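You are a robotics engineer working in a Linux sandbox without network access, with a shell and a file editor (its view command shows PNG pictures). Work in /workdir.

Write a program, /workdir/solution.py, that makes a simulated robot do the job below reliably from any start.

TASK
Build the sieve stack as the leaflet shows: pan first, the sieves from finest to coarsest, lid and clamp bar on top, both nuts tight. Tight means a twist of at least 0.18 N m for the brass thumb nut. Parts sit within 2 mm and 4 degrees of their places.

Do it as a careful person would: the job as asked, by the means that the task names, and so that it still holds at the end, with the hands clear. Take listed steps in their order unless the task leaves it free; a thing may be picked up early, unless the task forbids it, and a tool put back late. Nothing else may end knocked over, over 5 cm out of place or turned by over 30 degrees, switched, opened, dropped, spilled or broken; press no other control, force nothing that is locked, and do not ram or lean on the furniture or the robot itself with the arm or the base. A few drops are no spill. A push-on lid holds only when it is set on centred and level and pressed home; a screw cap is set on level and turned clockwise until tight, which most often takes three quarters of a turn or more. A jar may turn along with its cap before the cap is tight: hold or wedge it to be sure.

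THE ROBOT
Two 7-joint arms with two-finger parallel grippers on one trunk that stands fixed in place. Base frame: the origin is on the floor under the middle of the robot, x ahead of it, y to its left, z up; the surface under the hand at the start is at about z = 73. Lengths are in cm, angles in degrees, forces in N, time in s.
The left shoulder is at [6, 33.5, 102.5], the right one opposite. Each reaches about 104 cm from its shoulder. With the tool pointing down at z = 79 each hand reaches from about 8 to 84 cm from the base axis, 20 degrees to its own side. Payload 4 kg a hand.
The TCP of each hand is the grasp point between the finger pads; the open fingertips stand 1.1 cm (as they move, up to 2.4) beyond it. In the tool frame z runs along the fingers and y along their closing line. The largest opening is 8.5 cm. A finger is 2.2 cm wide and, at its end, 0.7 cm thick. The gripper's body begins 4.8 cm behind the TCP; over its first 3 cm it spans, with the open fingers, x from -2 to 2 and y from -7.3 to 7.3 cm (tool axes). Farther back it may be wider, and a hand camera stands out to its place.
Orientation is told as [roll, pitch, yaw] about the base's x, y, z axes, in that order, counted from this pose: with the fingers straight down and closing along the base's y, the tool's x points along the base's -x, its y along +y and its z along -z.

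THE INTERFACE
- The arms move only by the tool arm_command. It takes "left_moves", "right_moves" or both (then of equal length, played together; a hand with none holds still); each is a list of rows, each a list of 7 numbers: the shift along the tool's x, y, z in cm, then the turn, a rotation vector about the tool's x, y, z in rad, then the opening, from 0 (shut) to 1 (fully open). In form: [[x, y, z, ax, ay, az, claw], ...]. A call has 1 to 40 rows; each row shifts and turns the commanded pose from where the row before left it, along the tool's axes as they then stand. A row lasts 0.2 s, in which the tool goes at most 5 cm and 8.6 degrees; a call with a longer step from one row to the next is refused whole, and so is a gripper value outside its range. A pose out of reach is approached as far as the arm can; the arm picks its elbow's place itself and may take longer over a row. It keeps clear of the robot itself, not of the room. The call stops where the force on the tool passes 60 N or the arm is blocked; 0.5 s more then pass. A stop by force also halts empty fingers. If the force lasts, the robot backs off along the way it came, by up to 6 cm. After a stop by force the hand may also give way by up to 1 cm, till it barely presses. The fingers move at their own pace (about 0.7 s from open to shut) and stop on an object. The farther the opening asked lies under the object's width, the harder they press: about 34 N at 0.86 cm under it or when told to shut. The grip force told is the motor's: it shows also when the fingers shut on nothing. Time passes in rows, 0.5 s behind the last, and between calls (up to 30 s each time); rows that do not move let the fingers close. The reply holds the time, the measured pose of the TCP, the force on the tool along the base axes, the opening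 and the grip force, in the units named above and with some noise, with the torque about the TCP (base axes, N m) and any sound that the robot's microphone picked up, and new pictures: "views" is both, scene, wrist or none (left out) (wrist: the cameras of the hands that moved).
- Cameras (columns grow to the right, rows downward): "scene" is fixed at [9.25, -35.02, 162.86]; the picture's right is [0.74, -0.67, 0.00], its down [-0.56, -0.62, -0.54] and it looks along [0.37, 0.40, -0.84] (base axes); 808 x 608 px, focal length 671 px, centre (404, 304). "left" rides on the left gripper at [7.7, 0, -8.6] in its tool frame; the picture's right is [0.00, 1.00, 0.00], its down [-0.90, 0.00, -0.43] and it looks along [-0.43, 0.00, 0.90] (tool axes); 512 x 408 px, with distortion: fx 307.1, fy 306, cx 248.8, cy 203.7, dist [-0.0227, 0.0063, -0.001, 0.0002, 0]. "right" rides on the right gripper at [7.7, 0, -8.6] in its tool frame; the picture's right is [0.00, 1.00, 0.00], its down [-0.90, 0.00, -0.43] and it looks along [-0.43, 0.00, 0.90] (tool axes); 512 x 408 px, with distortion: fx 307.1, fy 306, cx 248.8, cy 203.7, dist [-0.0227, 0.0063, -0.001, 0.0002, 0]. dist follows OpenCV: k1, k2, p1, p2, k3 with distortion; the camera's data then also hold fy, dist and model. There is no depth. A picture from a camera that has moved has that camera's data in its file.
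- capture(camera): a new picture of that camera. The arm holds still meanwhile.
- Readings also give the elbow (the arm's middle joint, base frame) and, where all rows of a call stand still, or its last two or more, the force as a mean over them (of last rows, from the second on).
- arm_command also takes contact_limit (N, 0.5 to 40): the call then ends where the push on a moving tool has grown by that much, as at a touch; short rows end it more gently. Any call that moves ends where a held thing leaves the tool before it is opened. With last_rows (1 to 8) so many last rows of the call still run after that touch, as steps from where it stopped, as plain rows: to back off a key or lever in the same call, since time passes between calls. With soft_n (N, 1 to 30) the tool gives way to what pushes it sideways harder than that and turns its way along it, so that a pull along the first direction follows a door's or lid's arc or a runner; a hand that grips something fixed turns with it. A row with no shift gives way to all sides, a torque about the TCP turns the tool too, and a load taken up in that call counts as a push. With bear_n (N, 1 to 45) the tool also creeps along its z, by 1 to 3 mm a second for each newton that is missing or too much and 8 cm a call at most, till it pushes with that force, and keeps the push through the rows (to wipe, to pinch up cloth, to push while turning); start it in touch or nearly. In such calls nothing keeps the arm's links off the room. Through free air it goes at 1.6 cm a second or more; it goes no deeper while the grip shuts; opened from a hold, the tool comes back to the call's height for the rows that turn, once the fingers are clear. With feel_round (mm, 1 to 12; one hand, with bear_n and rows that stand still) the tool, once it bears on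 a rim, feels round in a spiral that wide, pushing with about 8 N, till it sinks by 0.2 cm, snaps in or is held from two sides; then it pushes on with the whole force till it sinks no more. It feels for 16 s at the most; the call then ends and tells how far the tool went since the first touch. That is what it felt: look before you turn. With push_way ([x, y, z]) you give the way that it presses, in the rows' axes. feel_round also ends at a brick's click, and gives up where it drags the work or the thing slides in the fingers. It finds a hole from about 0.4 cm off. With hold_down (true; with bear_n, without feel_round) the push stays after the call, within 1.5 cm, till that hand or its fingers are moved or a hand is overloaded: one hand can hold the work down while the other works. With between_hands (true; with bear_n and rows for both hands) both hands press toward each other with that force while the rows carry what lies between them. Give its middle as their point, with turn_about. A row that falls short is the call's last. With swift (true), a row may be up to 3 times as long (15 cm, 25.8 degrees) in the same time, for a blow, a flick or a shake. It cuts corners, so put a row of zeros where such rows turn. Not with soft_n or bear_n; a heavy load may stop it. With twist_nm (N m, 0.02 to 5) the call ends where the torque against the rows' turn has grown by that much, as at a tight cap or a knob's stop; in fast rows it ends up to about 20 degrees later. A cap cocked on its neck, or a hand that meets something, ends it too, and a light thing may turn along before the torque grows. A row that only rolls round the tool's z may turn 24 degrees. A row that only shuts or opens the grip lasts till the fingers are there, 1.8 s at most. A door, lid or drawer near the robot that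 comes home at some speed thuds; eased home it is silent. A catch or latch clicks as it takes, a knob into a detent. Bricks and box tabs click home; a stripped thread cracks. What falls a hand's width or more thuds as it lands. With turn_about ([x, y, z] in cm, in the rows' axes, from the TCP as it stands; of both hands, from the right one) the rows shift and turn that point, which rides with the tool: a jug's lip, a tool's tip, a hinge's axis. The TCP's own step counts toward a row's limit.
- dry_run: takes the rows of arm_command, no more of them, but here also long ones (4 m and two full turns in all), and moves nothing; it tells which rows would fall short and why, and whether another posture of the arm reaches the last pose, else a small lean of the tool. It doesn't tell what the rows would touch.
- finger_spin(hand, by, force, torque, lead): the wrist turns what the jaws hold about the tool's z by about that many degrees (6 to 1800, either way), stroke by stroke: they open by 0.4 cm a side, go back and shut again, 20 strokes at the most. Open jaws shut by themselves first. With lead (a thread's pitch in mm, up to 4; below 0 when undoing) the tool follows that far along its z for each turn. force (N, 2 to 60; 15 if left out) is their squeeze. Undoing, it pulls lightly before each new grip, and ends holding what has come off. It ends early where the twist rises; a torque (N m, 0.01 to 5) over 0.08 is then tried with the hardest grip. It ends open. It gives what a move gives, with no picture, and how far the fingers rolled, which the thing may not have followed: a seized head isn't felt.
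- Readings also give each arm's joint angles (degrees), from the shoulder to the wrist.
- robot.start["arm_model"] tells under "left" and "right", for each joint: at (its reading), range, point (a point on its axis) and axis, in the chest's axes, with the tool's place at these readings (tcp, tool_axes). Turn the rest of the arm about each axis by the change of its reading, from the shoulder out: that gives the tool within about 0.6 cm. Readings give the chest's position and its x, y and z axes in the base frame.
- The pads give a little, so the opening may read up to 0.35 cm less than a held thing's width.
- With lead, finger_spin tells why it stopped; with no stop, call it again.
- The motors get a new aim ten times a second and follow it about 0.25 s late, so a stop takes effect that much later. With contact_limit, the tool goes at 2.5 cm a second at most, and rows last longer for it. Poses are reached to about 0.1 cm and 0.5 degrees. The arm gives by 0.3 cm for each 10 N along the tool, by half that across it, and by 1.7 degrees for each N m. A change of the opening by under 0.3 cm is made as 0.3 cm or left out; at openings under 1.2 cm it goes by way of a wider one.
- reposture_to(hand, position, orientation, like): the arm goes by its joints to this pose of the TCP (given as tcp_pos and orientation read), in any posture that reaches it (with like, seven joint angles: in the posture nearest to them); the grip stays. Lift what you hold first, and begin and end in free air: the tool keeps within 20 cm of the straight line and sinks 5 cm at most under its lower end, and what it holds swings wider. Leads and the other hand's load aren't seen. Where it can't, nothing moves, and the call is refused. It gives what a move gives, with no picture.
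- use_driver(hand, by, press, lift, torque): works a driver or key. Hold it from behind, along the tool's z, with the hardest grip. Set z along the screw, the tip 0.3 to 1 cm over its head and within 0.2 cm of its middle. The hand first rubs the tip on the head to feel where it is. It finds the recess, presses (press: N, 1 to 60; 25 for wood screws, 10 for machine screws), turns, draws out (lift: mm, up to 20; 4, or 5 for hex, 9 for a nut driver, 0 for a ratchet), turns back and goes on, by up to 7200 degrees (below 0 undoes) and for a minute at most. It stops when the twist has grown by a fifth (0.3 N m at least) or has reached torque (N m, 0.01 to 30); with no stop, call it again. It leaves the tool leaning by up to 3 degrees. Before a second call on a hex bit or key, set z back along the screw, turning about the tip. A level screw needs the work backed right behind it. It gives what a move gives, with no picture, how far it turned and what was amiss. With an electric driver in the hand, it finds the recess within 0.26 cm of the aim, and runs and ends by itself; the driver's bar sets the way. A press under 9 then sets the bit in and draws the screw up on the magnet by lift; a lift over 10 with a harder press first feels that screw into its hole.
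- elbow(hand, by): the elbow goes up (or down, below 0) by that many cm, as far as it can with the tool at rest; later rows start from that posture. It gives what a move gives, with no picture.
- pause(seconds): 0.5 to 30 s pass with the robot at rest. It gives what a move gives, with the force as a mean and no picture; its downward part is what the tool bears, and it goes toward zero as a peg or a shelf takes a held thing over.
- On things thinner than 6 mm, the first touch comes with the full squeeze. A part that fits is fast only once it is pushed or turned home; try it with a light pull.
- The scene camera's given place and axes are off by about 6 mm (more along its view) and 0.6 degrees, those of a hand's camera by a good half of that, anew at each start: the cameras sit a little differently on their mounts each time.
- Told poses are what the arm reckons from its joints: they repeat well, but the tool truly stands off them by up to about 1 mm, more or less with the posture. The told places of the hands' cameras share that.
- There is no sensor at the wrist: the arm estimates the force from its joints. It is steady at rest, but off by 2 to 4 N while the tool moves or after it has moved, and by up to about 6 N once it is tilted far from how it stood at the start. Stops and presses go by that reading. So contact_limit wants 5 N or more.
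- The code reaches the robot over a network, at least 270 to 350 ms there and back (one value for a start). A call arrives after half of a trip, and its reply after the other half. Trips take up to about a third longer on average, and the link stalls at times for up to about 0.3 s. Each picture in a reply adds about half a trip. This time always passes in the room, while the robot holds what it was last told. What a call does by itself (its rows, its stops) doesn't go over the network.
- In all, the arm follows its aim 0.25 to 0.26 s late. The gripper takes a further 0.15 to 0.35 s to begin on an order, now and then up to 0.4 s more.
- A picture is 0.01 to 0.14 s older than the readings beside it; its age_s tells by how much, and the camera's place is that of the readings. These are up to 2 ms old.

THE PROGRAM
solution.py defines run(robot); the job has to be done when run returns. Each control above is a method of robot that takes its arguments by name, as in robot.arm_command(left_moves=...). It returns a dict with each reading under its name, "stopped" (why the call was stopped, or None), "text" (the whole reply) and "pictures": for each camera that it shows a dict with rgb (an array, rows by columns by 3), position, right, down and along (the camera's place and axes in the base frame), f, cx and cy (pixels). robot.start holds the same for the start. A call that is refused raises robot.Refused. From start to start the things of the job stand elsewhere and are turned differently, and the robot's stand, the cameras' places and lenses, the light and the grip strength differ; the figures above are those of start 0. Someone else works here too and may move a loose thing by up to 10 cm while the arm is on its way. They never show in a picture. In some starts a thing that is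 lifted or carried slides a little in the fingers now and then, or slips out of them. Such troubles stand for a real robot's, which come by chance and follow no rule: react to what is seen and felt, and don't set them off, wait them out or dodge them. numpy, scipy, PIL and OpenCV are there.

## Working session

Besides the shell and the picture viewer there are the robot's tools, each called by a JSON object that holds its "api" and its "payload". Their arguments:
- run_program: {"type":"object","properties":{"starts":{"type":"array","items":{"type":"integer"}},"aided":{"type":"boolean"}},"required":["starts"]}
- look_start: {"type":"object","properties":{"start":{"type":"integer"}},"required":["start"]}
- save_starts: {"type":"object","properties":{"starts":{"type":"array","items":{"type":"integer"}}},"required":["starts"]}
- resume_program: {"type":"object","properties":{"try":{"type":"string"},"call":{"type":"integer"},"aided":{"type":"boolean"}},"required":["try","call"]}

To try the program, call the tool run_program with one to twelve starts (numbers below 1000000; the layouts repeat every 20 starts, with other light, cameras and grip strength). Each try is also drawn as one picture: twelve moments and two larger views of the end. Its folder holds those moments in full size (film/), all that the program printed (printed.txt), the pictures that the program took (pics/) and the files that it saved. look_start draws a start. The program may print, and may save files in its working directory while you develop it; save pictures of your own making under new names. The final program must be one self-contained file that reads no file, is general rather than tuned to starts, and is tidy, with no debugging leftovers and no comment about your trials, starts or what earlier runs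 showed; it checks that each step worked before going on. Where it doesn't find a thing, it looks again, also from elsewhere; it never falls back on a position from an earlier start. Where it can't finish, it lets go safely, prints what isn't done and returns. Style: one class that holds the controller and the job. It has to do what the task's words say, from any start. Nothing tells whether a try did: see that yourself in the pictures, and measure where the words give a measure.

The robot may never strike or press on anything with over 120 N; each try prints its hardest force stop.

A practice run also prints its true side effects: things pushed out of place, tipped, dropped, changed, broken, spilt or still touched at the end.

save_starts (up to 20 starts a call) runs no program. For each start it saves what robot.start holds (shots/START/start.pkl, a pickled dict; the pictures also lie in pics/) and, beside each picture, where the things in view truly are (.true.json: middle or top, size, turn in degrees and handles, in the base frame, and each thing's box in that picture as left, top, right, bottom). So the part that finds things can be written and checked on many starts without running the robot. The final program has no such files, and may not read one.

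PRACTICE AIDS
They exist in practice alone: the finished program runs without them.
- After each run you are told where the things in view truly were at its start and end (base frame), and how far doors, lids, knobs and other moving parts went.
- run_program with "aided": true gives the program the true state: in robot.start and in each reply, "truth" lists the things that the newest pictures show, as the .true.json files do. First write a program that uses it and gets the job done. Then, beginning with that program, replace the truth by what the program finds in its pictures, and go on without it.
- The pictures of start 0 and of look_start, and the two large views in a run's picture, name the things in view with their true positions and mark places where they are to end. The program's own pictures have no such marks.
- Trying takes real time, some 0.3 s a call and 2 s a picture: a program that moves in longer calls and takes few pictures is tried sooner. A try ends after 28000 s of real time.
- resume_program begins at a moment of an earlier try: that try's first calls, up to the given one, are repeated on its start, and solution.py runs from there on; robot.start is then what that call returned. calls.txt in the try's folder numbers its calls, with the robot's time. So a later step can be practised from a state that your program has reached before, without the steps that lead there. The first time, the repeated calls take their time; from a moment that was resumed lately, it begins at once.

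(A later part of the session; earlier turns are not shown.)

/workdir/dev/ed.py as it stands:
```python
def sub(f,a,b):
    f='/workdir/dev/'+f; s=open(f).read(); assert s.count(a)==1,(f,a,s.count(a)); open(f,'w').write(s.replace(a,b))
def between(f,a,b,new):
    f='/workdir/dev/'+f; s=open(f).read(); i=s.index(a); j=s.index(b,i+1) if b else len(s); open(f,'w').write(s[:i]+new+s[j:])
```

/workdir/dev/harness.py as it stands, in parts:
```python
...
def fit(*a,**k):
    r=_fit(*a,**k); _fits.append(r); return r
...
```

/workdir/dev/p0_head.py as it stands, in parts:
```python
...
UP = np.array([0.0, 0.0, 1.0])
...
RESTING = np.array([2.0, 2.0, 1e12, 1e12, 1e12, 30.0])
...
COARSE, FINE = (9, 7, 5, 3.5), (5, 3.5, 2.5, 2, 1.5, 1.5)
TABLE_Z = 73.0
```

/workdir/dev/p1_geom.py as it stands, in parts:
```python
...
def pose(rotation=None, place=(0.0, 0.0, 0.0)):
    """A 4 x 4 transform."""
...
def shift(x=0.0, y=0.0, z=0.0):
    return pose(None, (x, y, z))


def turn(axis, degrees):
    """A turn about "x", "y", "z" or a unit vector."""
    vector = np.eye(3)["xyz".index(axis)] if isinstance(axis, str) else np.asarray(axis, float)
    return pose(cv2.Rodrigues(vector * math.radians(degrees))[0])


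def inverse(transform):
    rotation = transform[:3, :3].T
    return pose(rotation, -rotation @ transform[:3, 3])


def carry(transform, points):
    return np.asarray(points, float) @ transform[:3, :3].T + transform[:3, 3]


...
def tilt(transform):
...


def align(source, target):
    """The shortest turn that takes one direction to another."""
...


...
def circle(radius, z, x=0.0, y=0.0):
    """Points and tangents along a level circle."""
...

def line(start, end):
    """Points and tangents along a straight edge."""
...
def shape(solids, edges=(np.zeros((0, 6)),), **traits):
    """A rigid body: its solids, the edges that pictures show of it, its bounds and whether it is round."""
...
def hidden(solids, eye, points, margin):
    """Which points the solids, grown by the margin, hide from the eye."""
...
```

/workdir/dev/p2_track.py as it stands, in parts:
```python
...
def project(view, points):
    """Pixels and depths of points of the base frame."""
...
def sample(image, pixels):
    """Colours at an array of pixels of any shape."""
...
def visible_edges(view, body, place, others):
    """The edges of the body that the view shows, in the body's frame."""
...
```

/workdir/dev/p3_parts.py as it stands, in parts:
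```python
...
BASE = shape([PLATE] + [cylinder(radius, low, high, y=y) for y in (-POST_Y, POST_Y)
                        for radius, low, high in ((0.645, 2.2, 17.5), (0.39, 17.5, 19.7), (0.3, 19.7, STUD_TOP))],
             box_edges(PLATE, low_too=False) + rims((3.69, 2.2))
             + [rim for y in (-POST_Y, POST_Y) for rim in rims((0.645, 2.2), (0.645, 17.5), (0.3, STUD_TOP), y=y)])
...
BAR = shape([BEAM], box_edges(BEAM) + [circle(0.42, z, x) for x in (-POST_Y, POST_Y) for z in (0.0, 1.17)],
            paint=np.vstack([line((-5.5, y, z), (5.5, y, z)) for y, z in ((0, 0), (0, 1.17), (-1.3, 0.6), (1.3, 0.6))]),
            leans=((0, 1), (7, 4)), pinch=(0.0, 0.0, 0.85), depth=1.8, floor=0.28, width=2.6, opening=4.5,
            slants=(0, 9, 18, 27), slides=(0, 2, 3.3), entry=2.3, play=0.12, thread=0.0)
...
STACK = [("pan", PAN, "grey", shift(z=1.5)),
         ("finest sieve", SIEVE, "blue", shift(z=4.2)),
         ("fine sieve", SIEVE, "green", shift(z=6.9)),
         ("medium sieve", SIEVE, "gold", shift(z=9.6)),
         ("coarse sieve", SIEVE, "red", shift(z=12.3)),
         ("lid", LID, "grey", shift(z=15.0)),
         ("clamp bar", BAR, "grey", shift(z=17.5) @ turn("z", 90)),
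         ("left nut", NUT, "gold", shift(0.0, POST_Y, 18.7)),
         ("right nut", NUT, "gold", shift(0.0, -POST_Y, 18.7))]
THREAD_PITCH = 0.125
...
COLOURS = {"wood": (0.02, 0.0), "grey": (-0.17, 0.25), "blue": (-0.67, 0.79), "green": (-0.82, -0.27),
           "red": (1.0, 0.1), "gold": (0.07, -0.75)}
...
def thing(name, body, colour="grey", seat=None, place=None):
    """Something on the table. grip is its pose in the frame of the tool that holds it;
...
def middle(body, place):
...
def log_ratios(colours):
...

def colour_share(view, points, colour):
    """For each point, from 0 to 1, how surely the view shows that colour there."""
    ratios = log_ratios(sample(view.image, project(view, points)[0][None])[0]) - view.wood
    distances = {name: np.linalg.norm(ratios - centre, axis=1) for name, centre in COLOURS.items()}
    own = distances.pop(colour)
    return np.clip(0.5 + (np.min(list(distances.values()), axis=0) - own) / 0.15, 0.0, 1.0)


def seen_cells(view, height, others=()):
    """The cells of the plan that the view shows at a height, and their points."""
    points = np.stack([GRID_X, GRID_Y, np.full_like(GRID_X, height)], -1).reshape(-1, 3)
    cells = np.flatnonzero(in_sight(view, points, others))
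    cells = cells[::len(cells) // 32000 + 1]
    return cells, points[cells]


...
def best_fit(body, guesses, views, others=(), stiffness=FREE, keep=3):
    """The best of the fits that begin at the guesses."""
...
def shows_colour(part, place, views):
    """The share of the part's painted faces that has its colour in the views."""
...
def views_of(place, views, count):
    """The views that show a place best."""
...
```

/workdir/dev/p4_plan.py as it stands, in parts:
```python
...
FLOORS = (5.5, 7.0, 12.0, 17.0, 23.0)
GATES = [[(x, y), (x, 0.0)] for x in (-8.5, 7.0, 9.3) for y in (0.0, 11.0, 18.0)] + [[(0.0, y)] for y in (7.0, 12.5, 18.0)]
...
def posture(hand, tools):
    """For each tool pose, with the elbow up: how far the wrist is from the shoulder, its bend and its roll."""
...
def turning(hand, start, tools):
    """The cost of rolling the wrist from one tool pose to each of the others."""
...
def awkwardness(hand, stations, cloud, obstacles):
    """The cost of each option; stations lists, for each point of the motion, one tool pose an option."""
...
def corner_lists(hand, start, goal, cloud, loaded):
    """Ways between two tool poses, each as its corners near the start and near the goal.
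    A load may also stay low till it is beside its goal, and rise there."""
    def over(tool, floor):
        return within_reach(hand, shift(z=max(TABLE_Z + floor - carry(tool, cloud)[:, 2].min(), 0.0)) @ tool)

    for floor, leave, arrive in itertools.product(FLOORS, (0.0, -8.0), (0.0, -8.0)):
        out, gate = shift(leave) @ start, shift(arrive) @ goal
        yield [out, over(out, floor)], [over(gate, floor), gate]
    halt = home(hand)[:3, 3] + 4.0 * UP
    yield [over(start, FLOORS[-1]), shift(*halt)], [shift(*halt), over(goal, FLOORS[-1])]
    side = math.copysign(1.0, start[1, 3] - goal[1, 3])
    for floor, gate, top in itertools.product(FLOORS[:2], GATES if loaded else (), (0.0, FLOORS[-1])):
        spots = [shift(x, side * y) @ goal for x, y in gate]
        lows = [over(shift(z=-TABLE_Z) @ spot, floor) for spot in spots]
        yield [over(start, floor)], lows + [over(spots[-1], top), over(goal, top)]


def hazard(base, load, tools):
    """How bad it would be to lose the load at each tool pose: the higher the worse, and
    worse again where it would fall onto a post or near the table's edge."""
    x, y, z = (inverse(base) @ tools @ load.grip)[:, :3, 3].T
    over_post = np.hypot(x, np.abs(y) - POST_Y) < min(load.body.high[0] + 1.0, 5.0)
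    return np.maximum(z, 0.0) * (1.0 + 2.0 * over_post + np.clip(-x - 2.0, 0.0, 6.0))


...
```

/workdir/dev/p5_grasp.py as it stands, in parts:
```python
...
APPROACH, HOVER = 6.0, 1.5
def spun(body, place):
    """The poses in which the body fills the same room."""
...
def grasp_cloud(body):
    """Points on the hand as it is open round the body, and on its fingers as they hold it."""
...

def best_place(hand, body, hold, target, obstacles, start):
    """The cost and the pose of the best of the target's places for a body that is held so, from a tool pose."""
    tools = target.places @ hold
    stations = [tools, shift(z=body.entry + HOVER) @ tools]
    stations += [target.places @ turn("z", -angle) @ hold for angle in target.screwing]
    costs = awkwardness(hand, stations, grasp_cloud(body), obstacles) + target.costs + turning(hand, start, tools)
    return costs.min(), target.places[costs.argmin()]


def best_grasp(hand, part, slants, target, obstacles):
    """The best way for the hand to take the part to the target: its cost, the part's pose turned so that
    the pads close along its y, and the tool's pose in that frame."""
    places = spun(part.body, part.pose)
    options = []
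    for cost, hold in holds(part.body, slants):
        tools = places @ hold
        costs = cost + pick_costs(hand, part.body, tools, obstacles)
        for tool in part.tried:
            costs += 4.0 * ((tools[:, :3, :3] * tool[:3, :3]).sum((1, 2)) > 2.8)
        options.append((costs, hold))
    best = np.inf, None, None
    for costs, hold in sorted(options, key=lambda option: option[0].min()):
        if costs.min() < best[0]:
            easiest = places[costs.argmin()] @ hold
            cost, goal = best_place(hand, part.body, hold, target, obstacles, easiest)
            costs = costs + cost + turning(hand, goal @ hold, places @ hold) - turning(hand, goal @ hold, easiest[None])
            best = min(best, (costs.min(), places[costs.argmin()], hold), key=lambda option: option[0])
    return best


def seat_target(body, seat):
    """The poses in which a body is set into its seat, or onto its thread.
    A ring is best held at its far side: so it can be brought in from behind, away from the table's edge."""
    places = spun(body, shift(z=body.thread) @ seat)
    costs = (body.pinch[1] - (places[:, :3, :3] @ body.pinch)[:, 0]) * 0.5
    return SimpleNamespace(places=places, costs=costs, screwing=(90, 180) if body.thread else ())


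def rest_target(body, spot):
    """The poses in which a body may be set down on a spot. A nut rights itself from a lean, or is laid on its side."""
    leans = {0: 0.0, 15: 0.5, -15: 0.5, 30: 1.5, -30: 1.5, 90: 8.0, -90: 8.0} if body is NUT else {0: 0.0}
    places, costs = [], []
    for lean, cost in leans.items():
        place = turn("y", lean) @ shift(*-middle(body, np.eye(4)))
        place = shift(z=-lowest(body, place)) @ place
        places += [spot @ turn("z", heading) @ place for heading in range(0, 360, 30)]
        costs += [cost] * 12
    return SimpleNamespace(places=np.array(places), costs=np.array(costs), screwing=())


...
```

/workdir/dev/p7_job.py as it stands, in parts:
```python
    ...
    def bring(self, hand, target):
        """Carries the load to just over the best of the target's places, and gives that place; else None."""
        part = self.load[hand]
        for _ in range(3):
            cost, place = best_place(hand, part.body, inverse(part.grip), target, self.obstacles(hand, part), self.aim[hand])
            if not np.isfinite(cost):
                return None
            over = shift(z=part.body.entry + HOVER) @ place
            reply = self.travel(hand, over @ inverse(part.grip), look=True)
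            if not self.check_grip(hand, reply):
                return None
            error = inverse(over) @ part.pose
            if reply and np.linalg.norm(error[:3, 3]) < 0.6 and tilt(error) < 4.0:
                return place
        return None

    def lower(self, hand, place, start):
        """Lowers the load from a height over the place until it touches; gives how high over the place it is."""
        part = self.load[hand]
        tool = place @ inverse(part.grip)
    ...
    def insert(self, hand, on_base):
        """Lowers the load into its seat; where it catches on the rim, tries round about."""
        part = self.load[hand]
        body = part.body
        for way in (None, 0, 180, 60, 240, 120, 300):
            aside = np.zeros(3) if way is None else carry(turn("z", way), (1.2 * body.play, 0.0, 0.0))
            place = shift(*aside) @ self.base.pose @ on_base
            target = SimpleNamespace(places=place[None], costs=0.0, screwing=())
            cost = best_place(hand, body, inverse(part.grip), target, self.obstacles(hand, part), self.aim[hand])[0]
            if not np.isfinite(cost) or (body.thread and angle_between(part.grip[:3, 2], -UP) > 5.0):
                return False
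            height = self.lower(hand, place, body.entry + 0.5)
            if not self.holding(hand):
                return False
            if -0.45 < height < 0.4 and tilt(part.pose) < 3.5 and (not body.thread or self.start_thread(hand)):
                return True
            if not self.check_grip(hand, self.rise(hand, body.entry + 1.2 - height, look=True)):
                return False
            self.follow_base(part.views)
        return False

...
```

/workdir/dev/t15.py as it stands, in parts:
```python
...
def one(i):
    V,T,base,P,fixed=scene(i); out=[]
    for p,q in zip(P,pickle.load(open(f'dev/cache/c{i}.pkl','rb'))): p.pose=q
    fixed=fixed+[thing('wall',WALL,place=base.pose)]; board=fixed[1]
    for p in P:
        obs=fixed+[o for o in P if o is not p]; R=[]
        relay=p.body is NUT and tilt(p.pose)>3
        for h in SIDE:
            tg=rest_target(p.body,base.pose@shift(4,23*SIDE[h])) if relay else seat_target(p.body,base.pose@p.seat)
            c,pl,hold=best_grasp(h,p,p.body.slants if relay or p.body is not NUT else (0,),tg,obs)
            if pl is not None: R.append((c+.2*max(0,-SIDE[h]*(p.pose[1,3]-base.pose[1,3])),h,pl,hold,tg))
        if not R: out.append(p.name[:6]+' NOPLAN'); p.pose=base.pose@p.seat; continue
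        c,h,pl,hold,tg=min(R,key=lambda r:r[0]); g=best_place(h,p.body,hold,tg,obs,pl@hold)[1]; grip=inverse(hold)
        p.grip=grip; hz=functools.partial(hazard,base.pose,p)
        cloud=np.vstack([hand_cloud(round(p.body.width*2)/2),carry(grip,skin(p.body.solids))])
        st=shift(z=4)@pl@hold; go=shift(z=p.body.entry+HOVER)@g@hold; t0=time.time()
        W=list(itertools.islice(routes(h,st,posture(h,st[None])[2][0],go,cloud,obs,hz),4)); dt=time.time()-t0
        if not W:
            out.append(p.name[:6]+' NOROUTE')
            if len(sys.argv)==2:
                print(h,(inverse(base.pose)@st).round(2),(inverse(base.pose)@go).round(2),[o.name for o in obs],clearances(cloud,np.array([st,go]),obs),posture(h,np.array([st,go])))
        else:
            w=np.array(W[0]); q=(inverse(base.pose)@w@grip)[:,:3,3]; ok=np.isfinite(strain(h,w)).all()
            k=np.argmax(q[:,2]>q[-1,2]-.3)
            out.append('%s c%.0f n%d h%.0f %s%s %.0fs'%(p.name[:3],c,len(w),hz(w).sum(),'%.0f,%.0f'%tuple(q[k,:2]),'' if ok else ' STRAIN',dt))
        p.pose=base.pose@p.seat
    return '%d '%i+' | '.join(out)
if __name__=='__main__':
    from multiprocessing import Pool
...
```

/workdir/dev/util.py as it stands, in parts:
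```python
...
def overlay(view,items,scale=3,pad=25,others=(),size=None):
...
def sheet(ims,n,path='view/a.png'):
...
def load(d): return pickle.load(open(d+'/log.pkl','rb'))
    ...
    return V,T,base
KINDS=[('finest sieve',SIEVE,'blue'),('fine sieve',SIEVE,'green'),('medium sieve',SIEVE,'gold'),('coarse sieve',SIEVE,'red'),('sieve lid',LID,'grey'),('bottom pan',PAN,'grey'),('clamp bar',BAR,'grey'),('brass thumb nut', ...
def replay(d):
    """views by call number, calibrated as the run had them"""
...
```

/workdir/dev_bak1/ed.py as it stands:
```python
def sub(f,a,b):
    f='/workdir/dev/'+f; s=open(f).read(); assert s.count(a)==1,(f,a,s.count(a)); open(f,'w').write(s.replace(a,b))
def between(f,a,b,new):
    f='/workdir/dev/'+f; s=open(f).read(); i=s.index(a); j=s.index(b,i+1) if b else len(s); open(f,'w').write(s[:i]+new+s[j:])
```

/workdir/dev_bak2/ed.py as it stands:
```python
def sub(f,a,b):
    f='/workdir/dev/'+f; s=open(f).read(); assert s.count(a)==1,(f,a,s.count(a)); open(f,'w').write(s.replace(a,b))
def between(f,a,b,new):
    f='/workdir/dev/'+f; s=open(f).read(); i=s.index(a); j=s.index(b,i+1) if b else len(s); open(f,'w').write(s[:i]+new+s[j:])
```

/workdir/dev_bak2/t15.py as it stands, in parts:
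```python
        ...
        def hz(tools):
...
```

```bash
cd /workdir; cat > /tmp/e1.py <<'EOF'
import sys; sys.path.insert(0,'dev')
from ed import *
between('p5_grasp.py','def best_place(','def best_grasp(','''def best_place(hand, body, hold, target, obstacles, start):
    """The cost and the pose of the best of the target's places for a body that is held so, from a tool pose."""
    tools, cloud = target.places @ hold, grasp_cloud(body)
    over = shift(z=body.entry + HOVER) @ tools
    stations = [tools, over] + [target.places @ turn("z", -angle) @ hold for angle in target.screwing]
    costs = awkwardness(hand, stations, cloud, obstacles) + target.costs + turning(hand, start, tools)
    able = np.isfinite(costs)
    if target.way_in and able.any():
        way_in = [offset @ over[able] for offset in target.way_in]
        costs[able] += np.minimum(0.3 * awkwardness(hand, way_in, cloud, obstacles), 2.5)
    return costs.min(), target.places[costs.argmin()]


def alike(poses, one):
    """Which of the poses are turned by less than 30 degrees from the one."""
    return (poses[:, :3, :3] * one[:3, :3]).sum((1, 2)) > 2.75


''')
sub('p5_grasp.py','costs += 4.0 * ((tools[:, :3, :3] * tool[:3, :3]).sum((1, 2)) > 2.8)','costs += 4.0 * alike(tools, tool)')
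between('p5_grasp.py','def seat_target(','def rest_target(','''def target_of(places, costs=0.0, screwing=(), way_in=()):
    """Places for a held body with their costs. It has to turn there by the angles of screwing;
    way_in lists the offsets by which it should best come."""
    return SimpleNamespace(places=np.array(places), costs=np.array(costs), screwing=screwing, way_in=way_in)


def seat_target(body, seat):
    """The poses in which a body is set into its seat, or onto its thread. It is best brought in from behind."""
    places = spun(body, shift(z=body.thread) @ seat)
    if body.thread:
        return target_of(places, screwing=(90, 180))
    return target_of(places, way_in=[shift(3.0), shift(9.3), shift(9.3, 0.0, min(TABLE_Z + 4.0 - seat[2, 3], 0.0))])


''')
sub('p5_grasp.py','return SimpleNamespace(places=np.array(places), costs=np.array(costs), screwing=())','return target_of(places, costs)')
sub('p7_job.py','''            target = SimpleNamespace(places=place[None], costs=0.0, screwing=())
            cost = best_place(hand, body, inverse(part.grip), target, self''','''            cost = best_place(hand, body, inverse(part.grip), target_of([place]), self''')
sub('p7_job.py','''                return place
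        return None

    def lower''','''                return place
            if not reply:
                target.costs = target.costs + 4.0 * alike(target.places, place)
        return None

    def lower''')
sub('p7_job.py','''        for _ in range(3):
            cost, place = best_place(hand, part.body, inverse''','''        for _ in range(5):
            cost, place = best_place(hand, part.body, inverse''')
between('p4_plan.py','GATES = ','HOME_Z','''GATES = ([([(x, y), (x, 0.0)], [(x, 0.0)]) for x in (-8.5, 7.0, 9.3, 12.5) for y in (0.0, 11.0, 18.0)]
         + [([(x, y)], [(x, y), (5.9, 9.0), (5.9, 3.5)][skip:]) for x, y in ((0.0, 12.5), (0.0, 18.0), (7.0, 12.5))
            for skip in (0, 1)]
         + [([(0.0, y)], [(0.0, y)]) for y in (7.0, 12.5, 18.0)])
''')
sub('p4_plan.py','''    for floor, gate, top in itertools.product(FLOORS[:2], GATES if loaded else (), (0.0, FLOORS[-1])):
        spots = [shift(x, side * y) @ goal for x, y in gate]
        lows = [over(shift(z=-TABLE_Z) @ spot, floor) for spot in spots]
        yield [over(start, floor)], lows + [over(spots[-1], top), over(goal, top)]
''','''    for floor, (low, high), top in itertools.product(FLOORS[:2], GATES if loaded else (), (0.0, 12.0, FLOORS[-1])):
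        lows = [over(shift(x, side * y, -TABLE_Z) @ goal, floor) for x, y in low]
        highs = [over(shift(x, side * y) @ goal, top) for x, y in high + [(0.0, 0.0)]]
        yield [over(start, floor)], lows + highs
''')
EOF
python3 /tmp/e1.py; time python3 dev/t15.py 2>&1 | sed -e 's/ n[0-9]* / /g' -e 's/ [01]s |/|/g' -e 's/[a-z]* c[0-9]* h//g' | cut -c1-220
```

```text
0 98 -6,-22| 64 9,-0| 127 12,-0| 121 9,0| 150 9,-0| 148 12,0| 190 12,-0| 40 16,26| 132 16,-35 0s
1 69 9,-36| 73 9,-0| 156 9,0| 218 12,0| 168 9,0| 144 12,0| 168 12,-0| 244 -0,19| 215 0,-19 0s
2 316 -3,-37| 68 9,-0| 340 7,-12| 129 9,0| 150 9,0| 329 7,-12| 163 12,0| 209 -0,6| 215 0,-19 0s
3 319 -8,-19| 125 12,0| 360 7,-12| 130 9,0| 127 11,1| 153 12,-0| 181 12,-0| 210 -0,19| 203 9,-8 0s
4 100 -6,-16| 68 9,-0| 214 9,-0| 132 9,-0| 213 9,-0| 144 13,-0| 180 12,0| 219 -0,19| 96 4,-37 0s
5 60 14,-29| 68 9,-0| 134 9,0| 129 9,0| 168 9,0| 163 9,0| 163 12,-0| 209 -0,6| 168 -7,-37 0s
6 167 -9,-16| 64 9,-0| 237 10,-2| 187 12,0| 154 12,0| 144 11,-2| 163 12,-0| 209 -0,6| 224 0,-19 0s
7 64 9,-34| 68 9,-0| 238 10,-2| 130 13,0| 282 12,-0| 139 11,-2| 164 12,-0| 219 -0,19| 163 -7,-36 0s
8 113 -7,-16| 68 9,-0| 113 11,-1| 164 12,-0| 212 9,-0| 144 13,-0| 177 12,0| 224 -0,19| 224 0,-19 0s
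9 283 -1,-15| 1219 -9,16| 405 0,-12| 125 9,-0| 213 9,1| 329 7,-12| 163 12,0| 124 16,27| 210 0,-19 0s
10 54 1,-19| 68 9,-0| 140 9,0| 178 12,0| 674 -8,0| 144 12,0| 190 12,0| 224 -0,19| 219 0,-19 0s
11 104 -6,-19| 287 7,12| 142 9,-0| 117 9,2| 209 9,0| 148 9,-1| 181 12,-0| 244 -0,19| 219 0,-19 0s
12 218 -4,-16| 134 12,-0| 292 7,-12| 187 12,0| 214 9,0| 139 10,-2| 163 12,0| 69 8,36| 209 0,-6 0s
13 1985 -9,-17| 64 9,-0| 107 9,0| 221 9,0| 150 9,-0| 144 12,0| 186 12,0| 219 -0,19| 219 0,-19 0s
14 241 -5,-15| 346 15,17| 1066 8,-20| 128 9,0| 240 9,0| 425 5,-11| 190 11,0| 47 16,29| 379 0,-24 0s
15 288 2,-16| 73 9,1| 319 -8,-0| 126 9,-0| 209 9,1| 350 7,-12| 190 12,0| 42 16,28| 209 0,-6 0s
16 83 -4,-21| 64 9,-0| 125 9,0| 137 9,0| 169 9,0| 147 12,0| 172 12,-0| 55 15,27| 321 0,-19 0s
17 69 -3,-17| 68 9,-0| 178 9,0| 128 12,0| 191 9,-0| 157 12,0| 163 12,0| 224 -0,19| 215 0,-19 0s
18 69 -3,-17| 264 13,-0| 157 12,-0| 126 9,0| 178 9,0| 157 12,0| 177 12,-0| 215 -0,19| 37 16,-17 0s
19 195 -10,-19| 64 12,-0| 149 9,-0| 182 12,0| 137 9,0| 153 12,0| 163 12,0| 219 -0,19| 213 0,-19 0s
real	1m1.764s
user	1m58.097s
sys	0m1.291s
```

```bash
cd /workdir; cat > /tmp/e1.py <<'EOF'
import sys; sys.path.insert(0,'dev')
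from ed import *
between('p4_plan.py','    for floor, (low, high), top in','def hazard(','''    for floor, away, (low, high), top in itertools.product(FLOORS[:2], (0.0, 8.0), GATES if loaded else (),
                                                           (0.0, 12.0, FLOORS[-1])):
        lows = [over(shift(x, side * y, -TABLE_Z) @ goal, floor) for x, y in low]
        highs = [over(shift(x, side * y) @ goal, top) for x, y in high + [(0.0, 0.0)]]
        yield [over(start, floor), over(shift(away, side * away) @ start, floor)], lows + highs


''')
sub('t15.py',"            out.append('%s c%.0f","            if hz(w).sum()>500: print(i,p.name,h,'lean %.0f'%(180-tilt(st)),'roll',posture(h,np.array([st,go]))[2].round(),'base',base.pose[:2,3],q[::3].round().tolist())\n            out.append('%s c%.0f")
EOF
python3 /tmp/e1.py; time python3 dev/t15.py 9 10 13 14 2 15 2>&1 | sed -e 's/ n[0-9]* / /g' -e 's/ [01]s |/|/g' -e 's/[a-z]* c[0-9]* h//g' | cut -c1-320
```

```text
9 283 -1,-15| 214 9,0| 405 0,-12| 125 9,-0| 213 9,1| 329 7,-12| 163 12,0| 124 16,27| 210 0,-19 0s
10 54 1,-19| 68 9,-0| 140 9,0| 178 12,0| 230 9,0| 144 12,0| 190 12,0| 224 -0,19| 219 0,-19 0s
13 233 -9,-17| 64 9,-0| 107 9,0| 221 9,0| 150 9,-0| 144 12,0| 186 12,0| 219 -0,19| 219 0,-19 0s
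14 241 -5,-15| 346 15,17| 1066 8,-20 2s | 128 9,0| 240 9,0| 425 5,-11| 190 11,0| 47 16,29| 379 0,-24 0s
2 295 -3,-37| 68 9,-0| 340 7,-12| 129 9,0| 150 9,0| 329 7,-12| 163 12,0| 209 -0,6| 215 0,-19 0s
15 288 2,-16| 73 9,1| 319 -8,-0| 126 9,-0| 209 9,1| 350 7,-12| 190 12,0| 42 16,28| 209 0,-6 0s
real	0m32.590s
user	0m56.415s
sys	0m0.464s
```

```bash
cd /workdir
cat > /tmp/e1.py <<'EOF'
import sys; sys.path.insert(0,'dev')
from ed import *
between('p3_parts.py','def colour_share(','def seen_cells(','''def likeness(colours, wood, colour):
    """From 0 to 1, how surely each of the colours is the named one."""
    ratios = log_ratios(colours) - wood
    distances = {name: np.linalg.norm(ratios - centre, axis=-1) for name, centre in COLOURS.items()}
    own = distances.pop(colour)
    return np.clip(0.5 + (np.min(list(distances.values()), axis=0) - own) / 0.15, 0.0, 1.0)


def colour_share(view, points, colour):
    """For each point, how surely the view shows that colour there."""
    return likeness(sample(view.image, project(view, points)[0][None])[0], view.wood, colour)


''')
s=open('dev/p3_parts.py').read()
s+='''

# ---------------------------------------------------------------- finding a part that has fallen

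VOXEL, VOXELS = 0.5, (60, 60, 50)


def over_sphere(count):
    """Directions spread evenly over the sphere, from the top down."""
    z, angle = 1.0 - 2.0 * (np.arange(count) + 0.5) / count, 2.39996 * np.arange(count)
    return np.c_[np.sqrt(1 - z * z) * np.cos(angle), np.sqrt(1 - z * z) * np.sin(angle), z]


EDGE_WAYS = over_sphere(60)[:30]


def attitudes(body):
    """Turns of the body, one of which is near to any way that it may lie."""
    ways = over_sphere(max(int(14.0 * body.high[0] ** 2), 80))
    if body.round:
        return [align(UP, way) for way in ways]
    return [turn("z", math.degrees(math.atan2(y, x))) @ turn("y", -math.degrees(math.asin(z))) @ turn("x", roll)
            for x, y, z in ways[:len(ways) // 2] for roll in (0, 60, 120)]


def strange_edges(view, colour, others):
    """For each of 12 directions in the picture, how near each pixel is to an edge that runs so,
    borders on the colour and belongs to none of the others."""
    logs = 1000.0 * np.log(view.image + 40.0)
    dx, dy = cv2.Sobel(logs, -1, 1, 0), cv2.Sobel(logs, -1, 0, 1)
    edges = cv2.Canny(dx.astype(np.int16), dy.astype(np.int16), 200, 400, L2gradient=True)
    edges[cv2.blur(likeness(view.image, view.wood, colour), (7, 7)) < 0.15] = 0
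    for other in others:
        known = visible_edges(view, other.body, other.pose, [one for one in others if one is not other])
        for ends in zip(*(project(view, carry(other.pose, known[:, :3] + way * known[:, 3:]))[0] for way in (-0.2, 0.2))):
            cv2.line(edges, *np.round(ends).astype(int).tolist(), 0, 3)
    doubled = np.arctan2(-2.0 * (dx * dy).sum(2), (dy * dy - dx * dx).sum(2))
    maps = [cv2.distanceTransform(np.uint8((edges == 0) | (np.cos(doubled - way) < 0.8)), cv2.DIST_L2, 3)
            for way in np.arange(12) * math.tau / 12]
    maps = np.exp(-(np.minimum(maps, 50.0) / 5.0) ** 2)
    return np.maximum(maps - maps.mean(0), 0.0)


def edge_votes(views, points, colour, others):
    """For each of EDGE_WAYS and each point, how well the views agree on a strange edge there."""
    votes = np.zeros((len(EDGE_WAYS), len(points)), np.float32)
    for view in views:
        maps = strange_edges(view, colour, others)
        pixels, depth = project(view, points)
        seen = np.flatnonzero((depth > 5) & (pixels > 0).all(1) & (pixels < np.array(maps.shape[:0:-1]) - 1).all(1))
        column, row = np.round(pixels[seen]).astype(int).T
        x, y = ((pixels[seen] - view.centre) / view.focal).astype(np.float32).T
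        for index, way in enumerate((EDGE_WAYS @ view.camera[:3, :3]).tolist()):
            angle = np.arctan2(way[1] - y * way[2], way[0] - x * way[2])
            votes[index, seen] += maps[np.round(angle * 12 / math.pi).astype(int) % 12, row, column]
    return np.uint16(votes ** 1.5 * 600.0 / len(views) ** 1.5)


def fallen_guesses(part, views, others, spot, count):
    """The poses round a spot, at any height and in any attitude, for which most edges of the views vote."""
    body, centre = part.body, middle(part.body, np.eye(4))
    corner = np.r_[spot[:2] - VOXEL * VOXELS[0] / 2, TABLE_Z - VOXEL]
    points = corner + VOXEL * np.indices(VOXELS).reshape(3, -1).T
    margin = 20 * VOXELS[1] * VOXELS[2]
    votes = np.pad(edge_votes(views, points, part.colour, others), ((0, 0), (margin, margin)))
    edges = body.edges[::len(body.edges) // 70 + 1]
    results = []
    for attitude in attitudes(body):
        shown = edges[~hidden(body.solids, carry(attitude.T, 40.0 * UP), edges[:, :3], -0.15)]
        steps = np.round(carry(attitude, shown[:, :3] - centre) / VOXEL).astype(int)
        ways = np.abs(carry(attitude, shown[:, 3:]) @ EDGE_WAYS.T).argmax(1)
        total = np.zeros(len(points), np.uint16)
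        for first, way in zip(margin + steps @ (VOXELS[1] * VOXELS[2], VOXELS[2], 1), ways):
            total += votes[way, first:first + len(points)]
        best = total.argmax()
        results.append((total[best] / (len(shown) + 10), shift(*points[best]) @ attitude @ shift(*-centre)))
    return [place for _, place in sorted(results, key=lambda result: -result[0])[:count]]
'''
open('dev/p3_parts.py','w').write(s)
EOF
python3 /tmp/e1.py
cat > dev/t18.py <<'EOF'
from util import *
import re
cv2.setNumThreads(1)
KEY={'pan':'bottom pan','lid':'sieve lid','left nut':'brass thumb nut','right nut':'brass thumb nut'}
def from_truth(t,body):
    """pose from truth; tilted ones are only approximate"""
    return shift(*t['centre'])@turn('z',t['yaw'])@shift(*-middle(body,np.eye(4)))
def case(d,c,n=2):
    log,V,base=replay(d); st=[t for t in log[c][3]['truth']]
    name=[l[1][1] for l in log[:c] if l[1] and l[1][1]][-1]
    views=[V[i] for i in V if i>c][:n]
    tb=[t for t in st if 'base' in t['name']][0]; b0=[t for i in V if V[i].truth for t in V[i].truth if 'base' in t['name']][0]
    off=base.pose[:3,3]-[*tb['centre'][:2],74]; off[2]=0
    base.pose=fit(BASE,base.pose,views,(),COARSE+FINE,RESTING)[0]
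    parts=[thing(*e) for e in STACK]; others=[base]; T={}
    for t in st+[t for v in views for t in v.truth]: T[t['name'],tuple(np.round(np.array(t['centre'])/3)) if 'nut' in t['name'] else 0]=t
    part=[p for p in parts if p.name==name][0]; mine=[]
    for (nm,_),t in T.items():
        ps=[p for p in parts if KEY.get(p.name,p.name)==nm]
        if not ps: continue
        if nm==KEY.get(name,name): mine.append(t); continue
        o=thing(nm,ps[0].body,ps[0].colour,place=shift(*off)@from_truth(t,ps[0].body))
        if t['tilt']>3 or o.body is BAR:
            vs=views_of(o.pose,views,4)
            if vs: o.pose=best_fit(o.body,[shift(*middle(o.body,o.pose))@turn('z',a)@turn('y',t['tilt'])@shift(*-middle(o.body,np.eye(4))) for a in range(0,360,20)],vs)[0]
        others.append(o)
    t=min(mine,key=lambda t:np.linalg.norm(np.array(t['centre'])[:2]-base.pose[:2,3]))
    return part,views,others,np.array(t['centre'])+off,t['tilt']
CASES=[('014',10,93),('014',10,237),('014',11,105),('014',11,139),('014',3,102),('014',5,160),('014',5,441),('014',7,123)]
def one(cs):
    r,s,c=cs; d=f'runs/{r}_start{s}'; log=load(d); c=[i for i in range(c,len(log)) if log[i][0]=='capture'][0]
    part,views,others,tc,tt=case(d,c)
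    t0=time.time(); G=fallen_guesses(part,views,others,others[0].pose[:3,3],20); t1=time.time()
    err=[np.linalg.norm(middle(part.body,g)-tc) for g in G]
    place,score=best_fit(part.body,G,views,others,keep=5)
    return '%d:%d %-12s true tilt %3d | guess err %s | fit %.2f err %.2f tilt %.0f col %.2f | %.1fs %.1fs'%(s,c,part.name,tt,np.round(err[:8],1),score,np.linalg.norm(middle(part.body,place)-tc),tilt(place),shows_colour(part,place,views),t1-t0,time.time()-t1),overlay(views[0],[(part.body,place)],others=others,size=(300,300))
if __name__=='__main__':
    from multiprocessing import Pool
    with Pool(2) as P: R=P.map(one,CASES)
    for r in R: print(r[0])
    sheet([r[1] for r in R],4)
EOF
time python3 dev/t18.py
```

```text
10:97 pan          true tilt   0 | guess err [0.5 0.3 0.5 0.8 0.8 0.3 0.3 1.3] | fit 0.73 err 0.13 tilt 1 col 0.88 | 0.8s 0.7s
10:241 right nut    true tilt   0 | guess err [21.4 21.8 21.8 21.8 23.6 22.9 21.8 22.1] | fit 0.72 err 22.06 tilt 176 col 0.46 | 0.6s 0.5s
11:109 medium sieve true tilt  27 | guess err [0.4 0.4 0.4 0.8 0.4 0.8 0.8 0.8] | fit 0.59 err 0.08 tilt 28 col 0.90 | 1.0s 0.8s
11:143 clamp bar    true tilt   0 | guess err [ 0.7  2.2 11.7 15.2 10.2 11.8 10.4 11.4] | fit 0.57 err 0.92 tilt 0 col 0.81 | 1.6s 0.6s
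3:106 finest sieve true tilt  54 | guess err [0.3 1.  0.4 0.4 1.  0.7 0.3 0.6] | fit 0.63 err 0.13 tilt 53 col 0.81 | 0.9s 0.8s
5:164 lid          true tilt  17 | guess err [15.4 15.8 15.  11.8 10.9 14.7 15.6 14.9] | fit 0.22 err 15.59 tilt 57 col 0.84 | 0.9s 0.3s
5:444 clamp bar    true tilt  10 | guess err [17.1 11.   9.3  4.9  4.9 13.9 17.7 16. ] | fit 0.49 err 5.30 tilt 60 col 0.72 | 1.3s 0.6s
7:126 fine sieve   true tilt  62 | guess err [0.4 0.3 0.4 1.1 3.9 0.8 1.8 0.3] | fit 0.42 err 0.24 tilt 62 col 0.77 | 0.9s 0.9s
real	0m11.774s
user	0m18.902s
sys	0m2.960s
```

View /workdir/view/a.png

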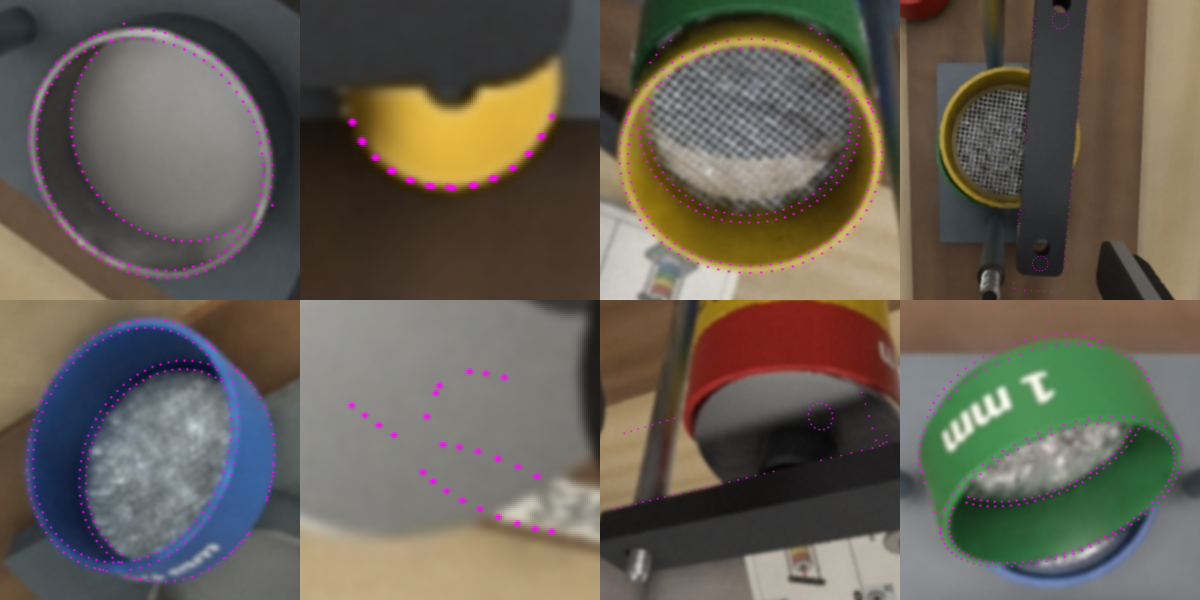

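```bash
cd /workdir; python3 - <<'EOF'
import sys; sys.path.insert(0,'dev')
from ed import *
sub('t18.py',"if nm==KEY.get(name,name): mine.append(t); continue","if nm==KEY.get(name,name) and not('nut' in nm and t['centre'][2]>93): mine.append(t); continue")
EOF
cat > /tmp/t.py <<'EOF'
import sys; sys.path.insert(0,'/workdir/dev')
from t18 import *
ims=[]
for s,c in((10,241),(5,164),(5,444)):
    d=f'runs/014_start{s}'
    part,views,others,tc,tt=case(d,c,2)
    for v in views:
        m=strange_edges(v,part.colour,others).max(0)
        im=np.clip(v.image[...,::-1],0,255).astype(np.uint8); im[...,2]=np.maximum(im[...,2],(m**2*400).clip(0,255).astype(np.uint8))
        px=project(v,tc)[0]; cv2.circle(im,tuple(int(x) for x in px),4,(0,255,0),2); ims.append(cv2.resize(im,(400,319)))
sheet([ims[i] for i in(0,2,4,1,3,5)],3)
print(one(('014',10,237))[0])
EOF
python3 /tmp/t.py
```

```text
10:241 right nut    true tilt 180 | guess err [0.8 0.3 0.3 0.3 1.7 1.1 0.3 0.2] | fit 0.72 err 0.19 tilt 176 col 0.46 | 0.6s 0.4s
```

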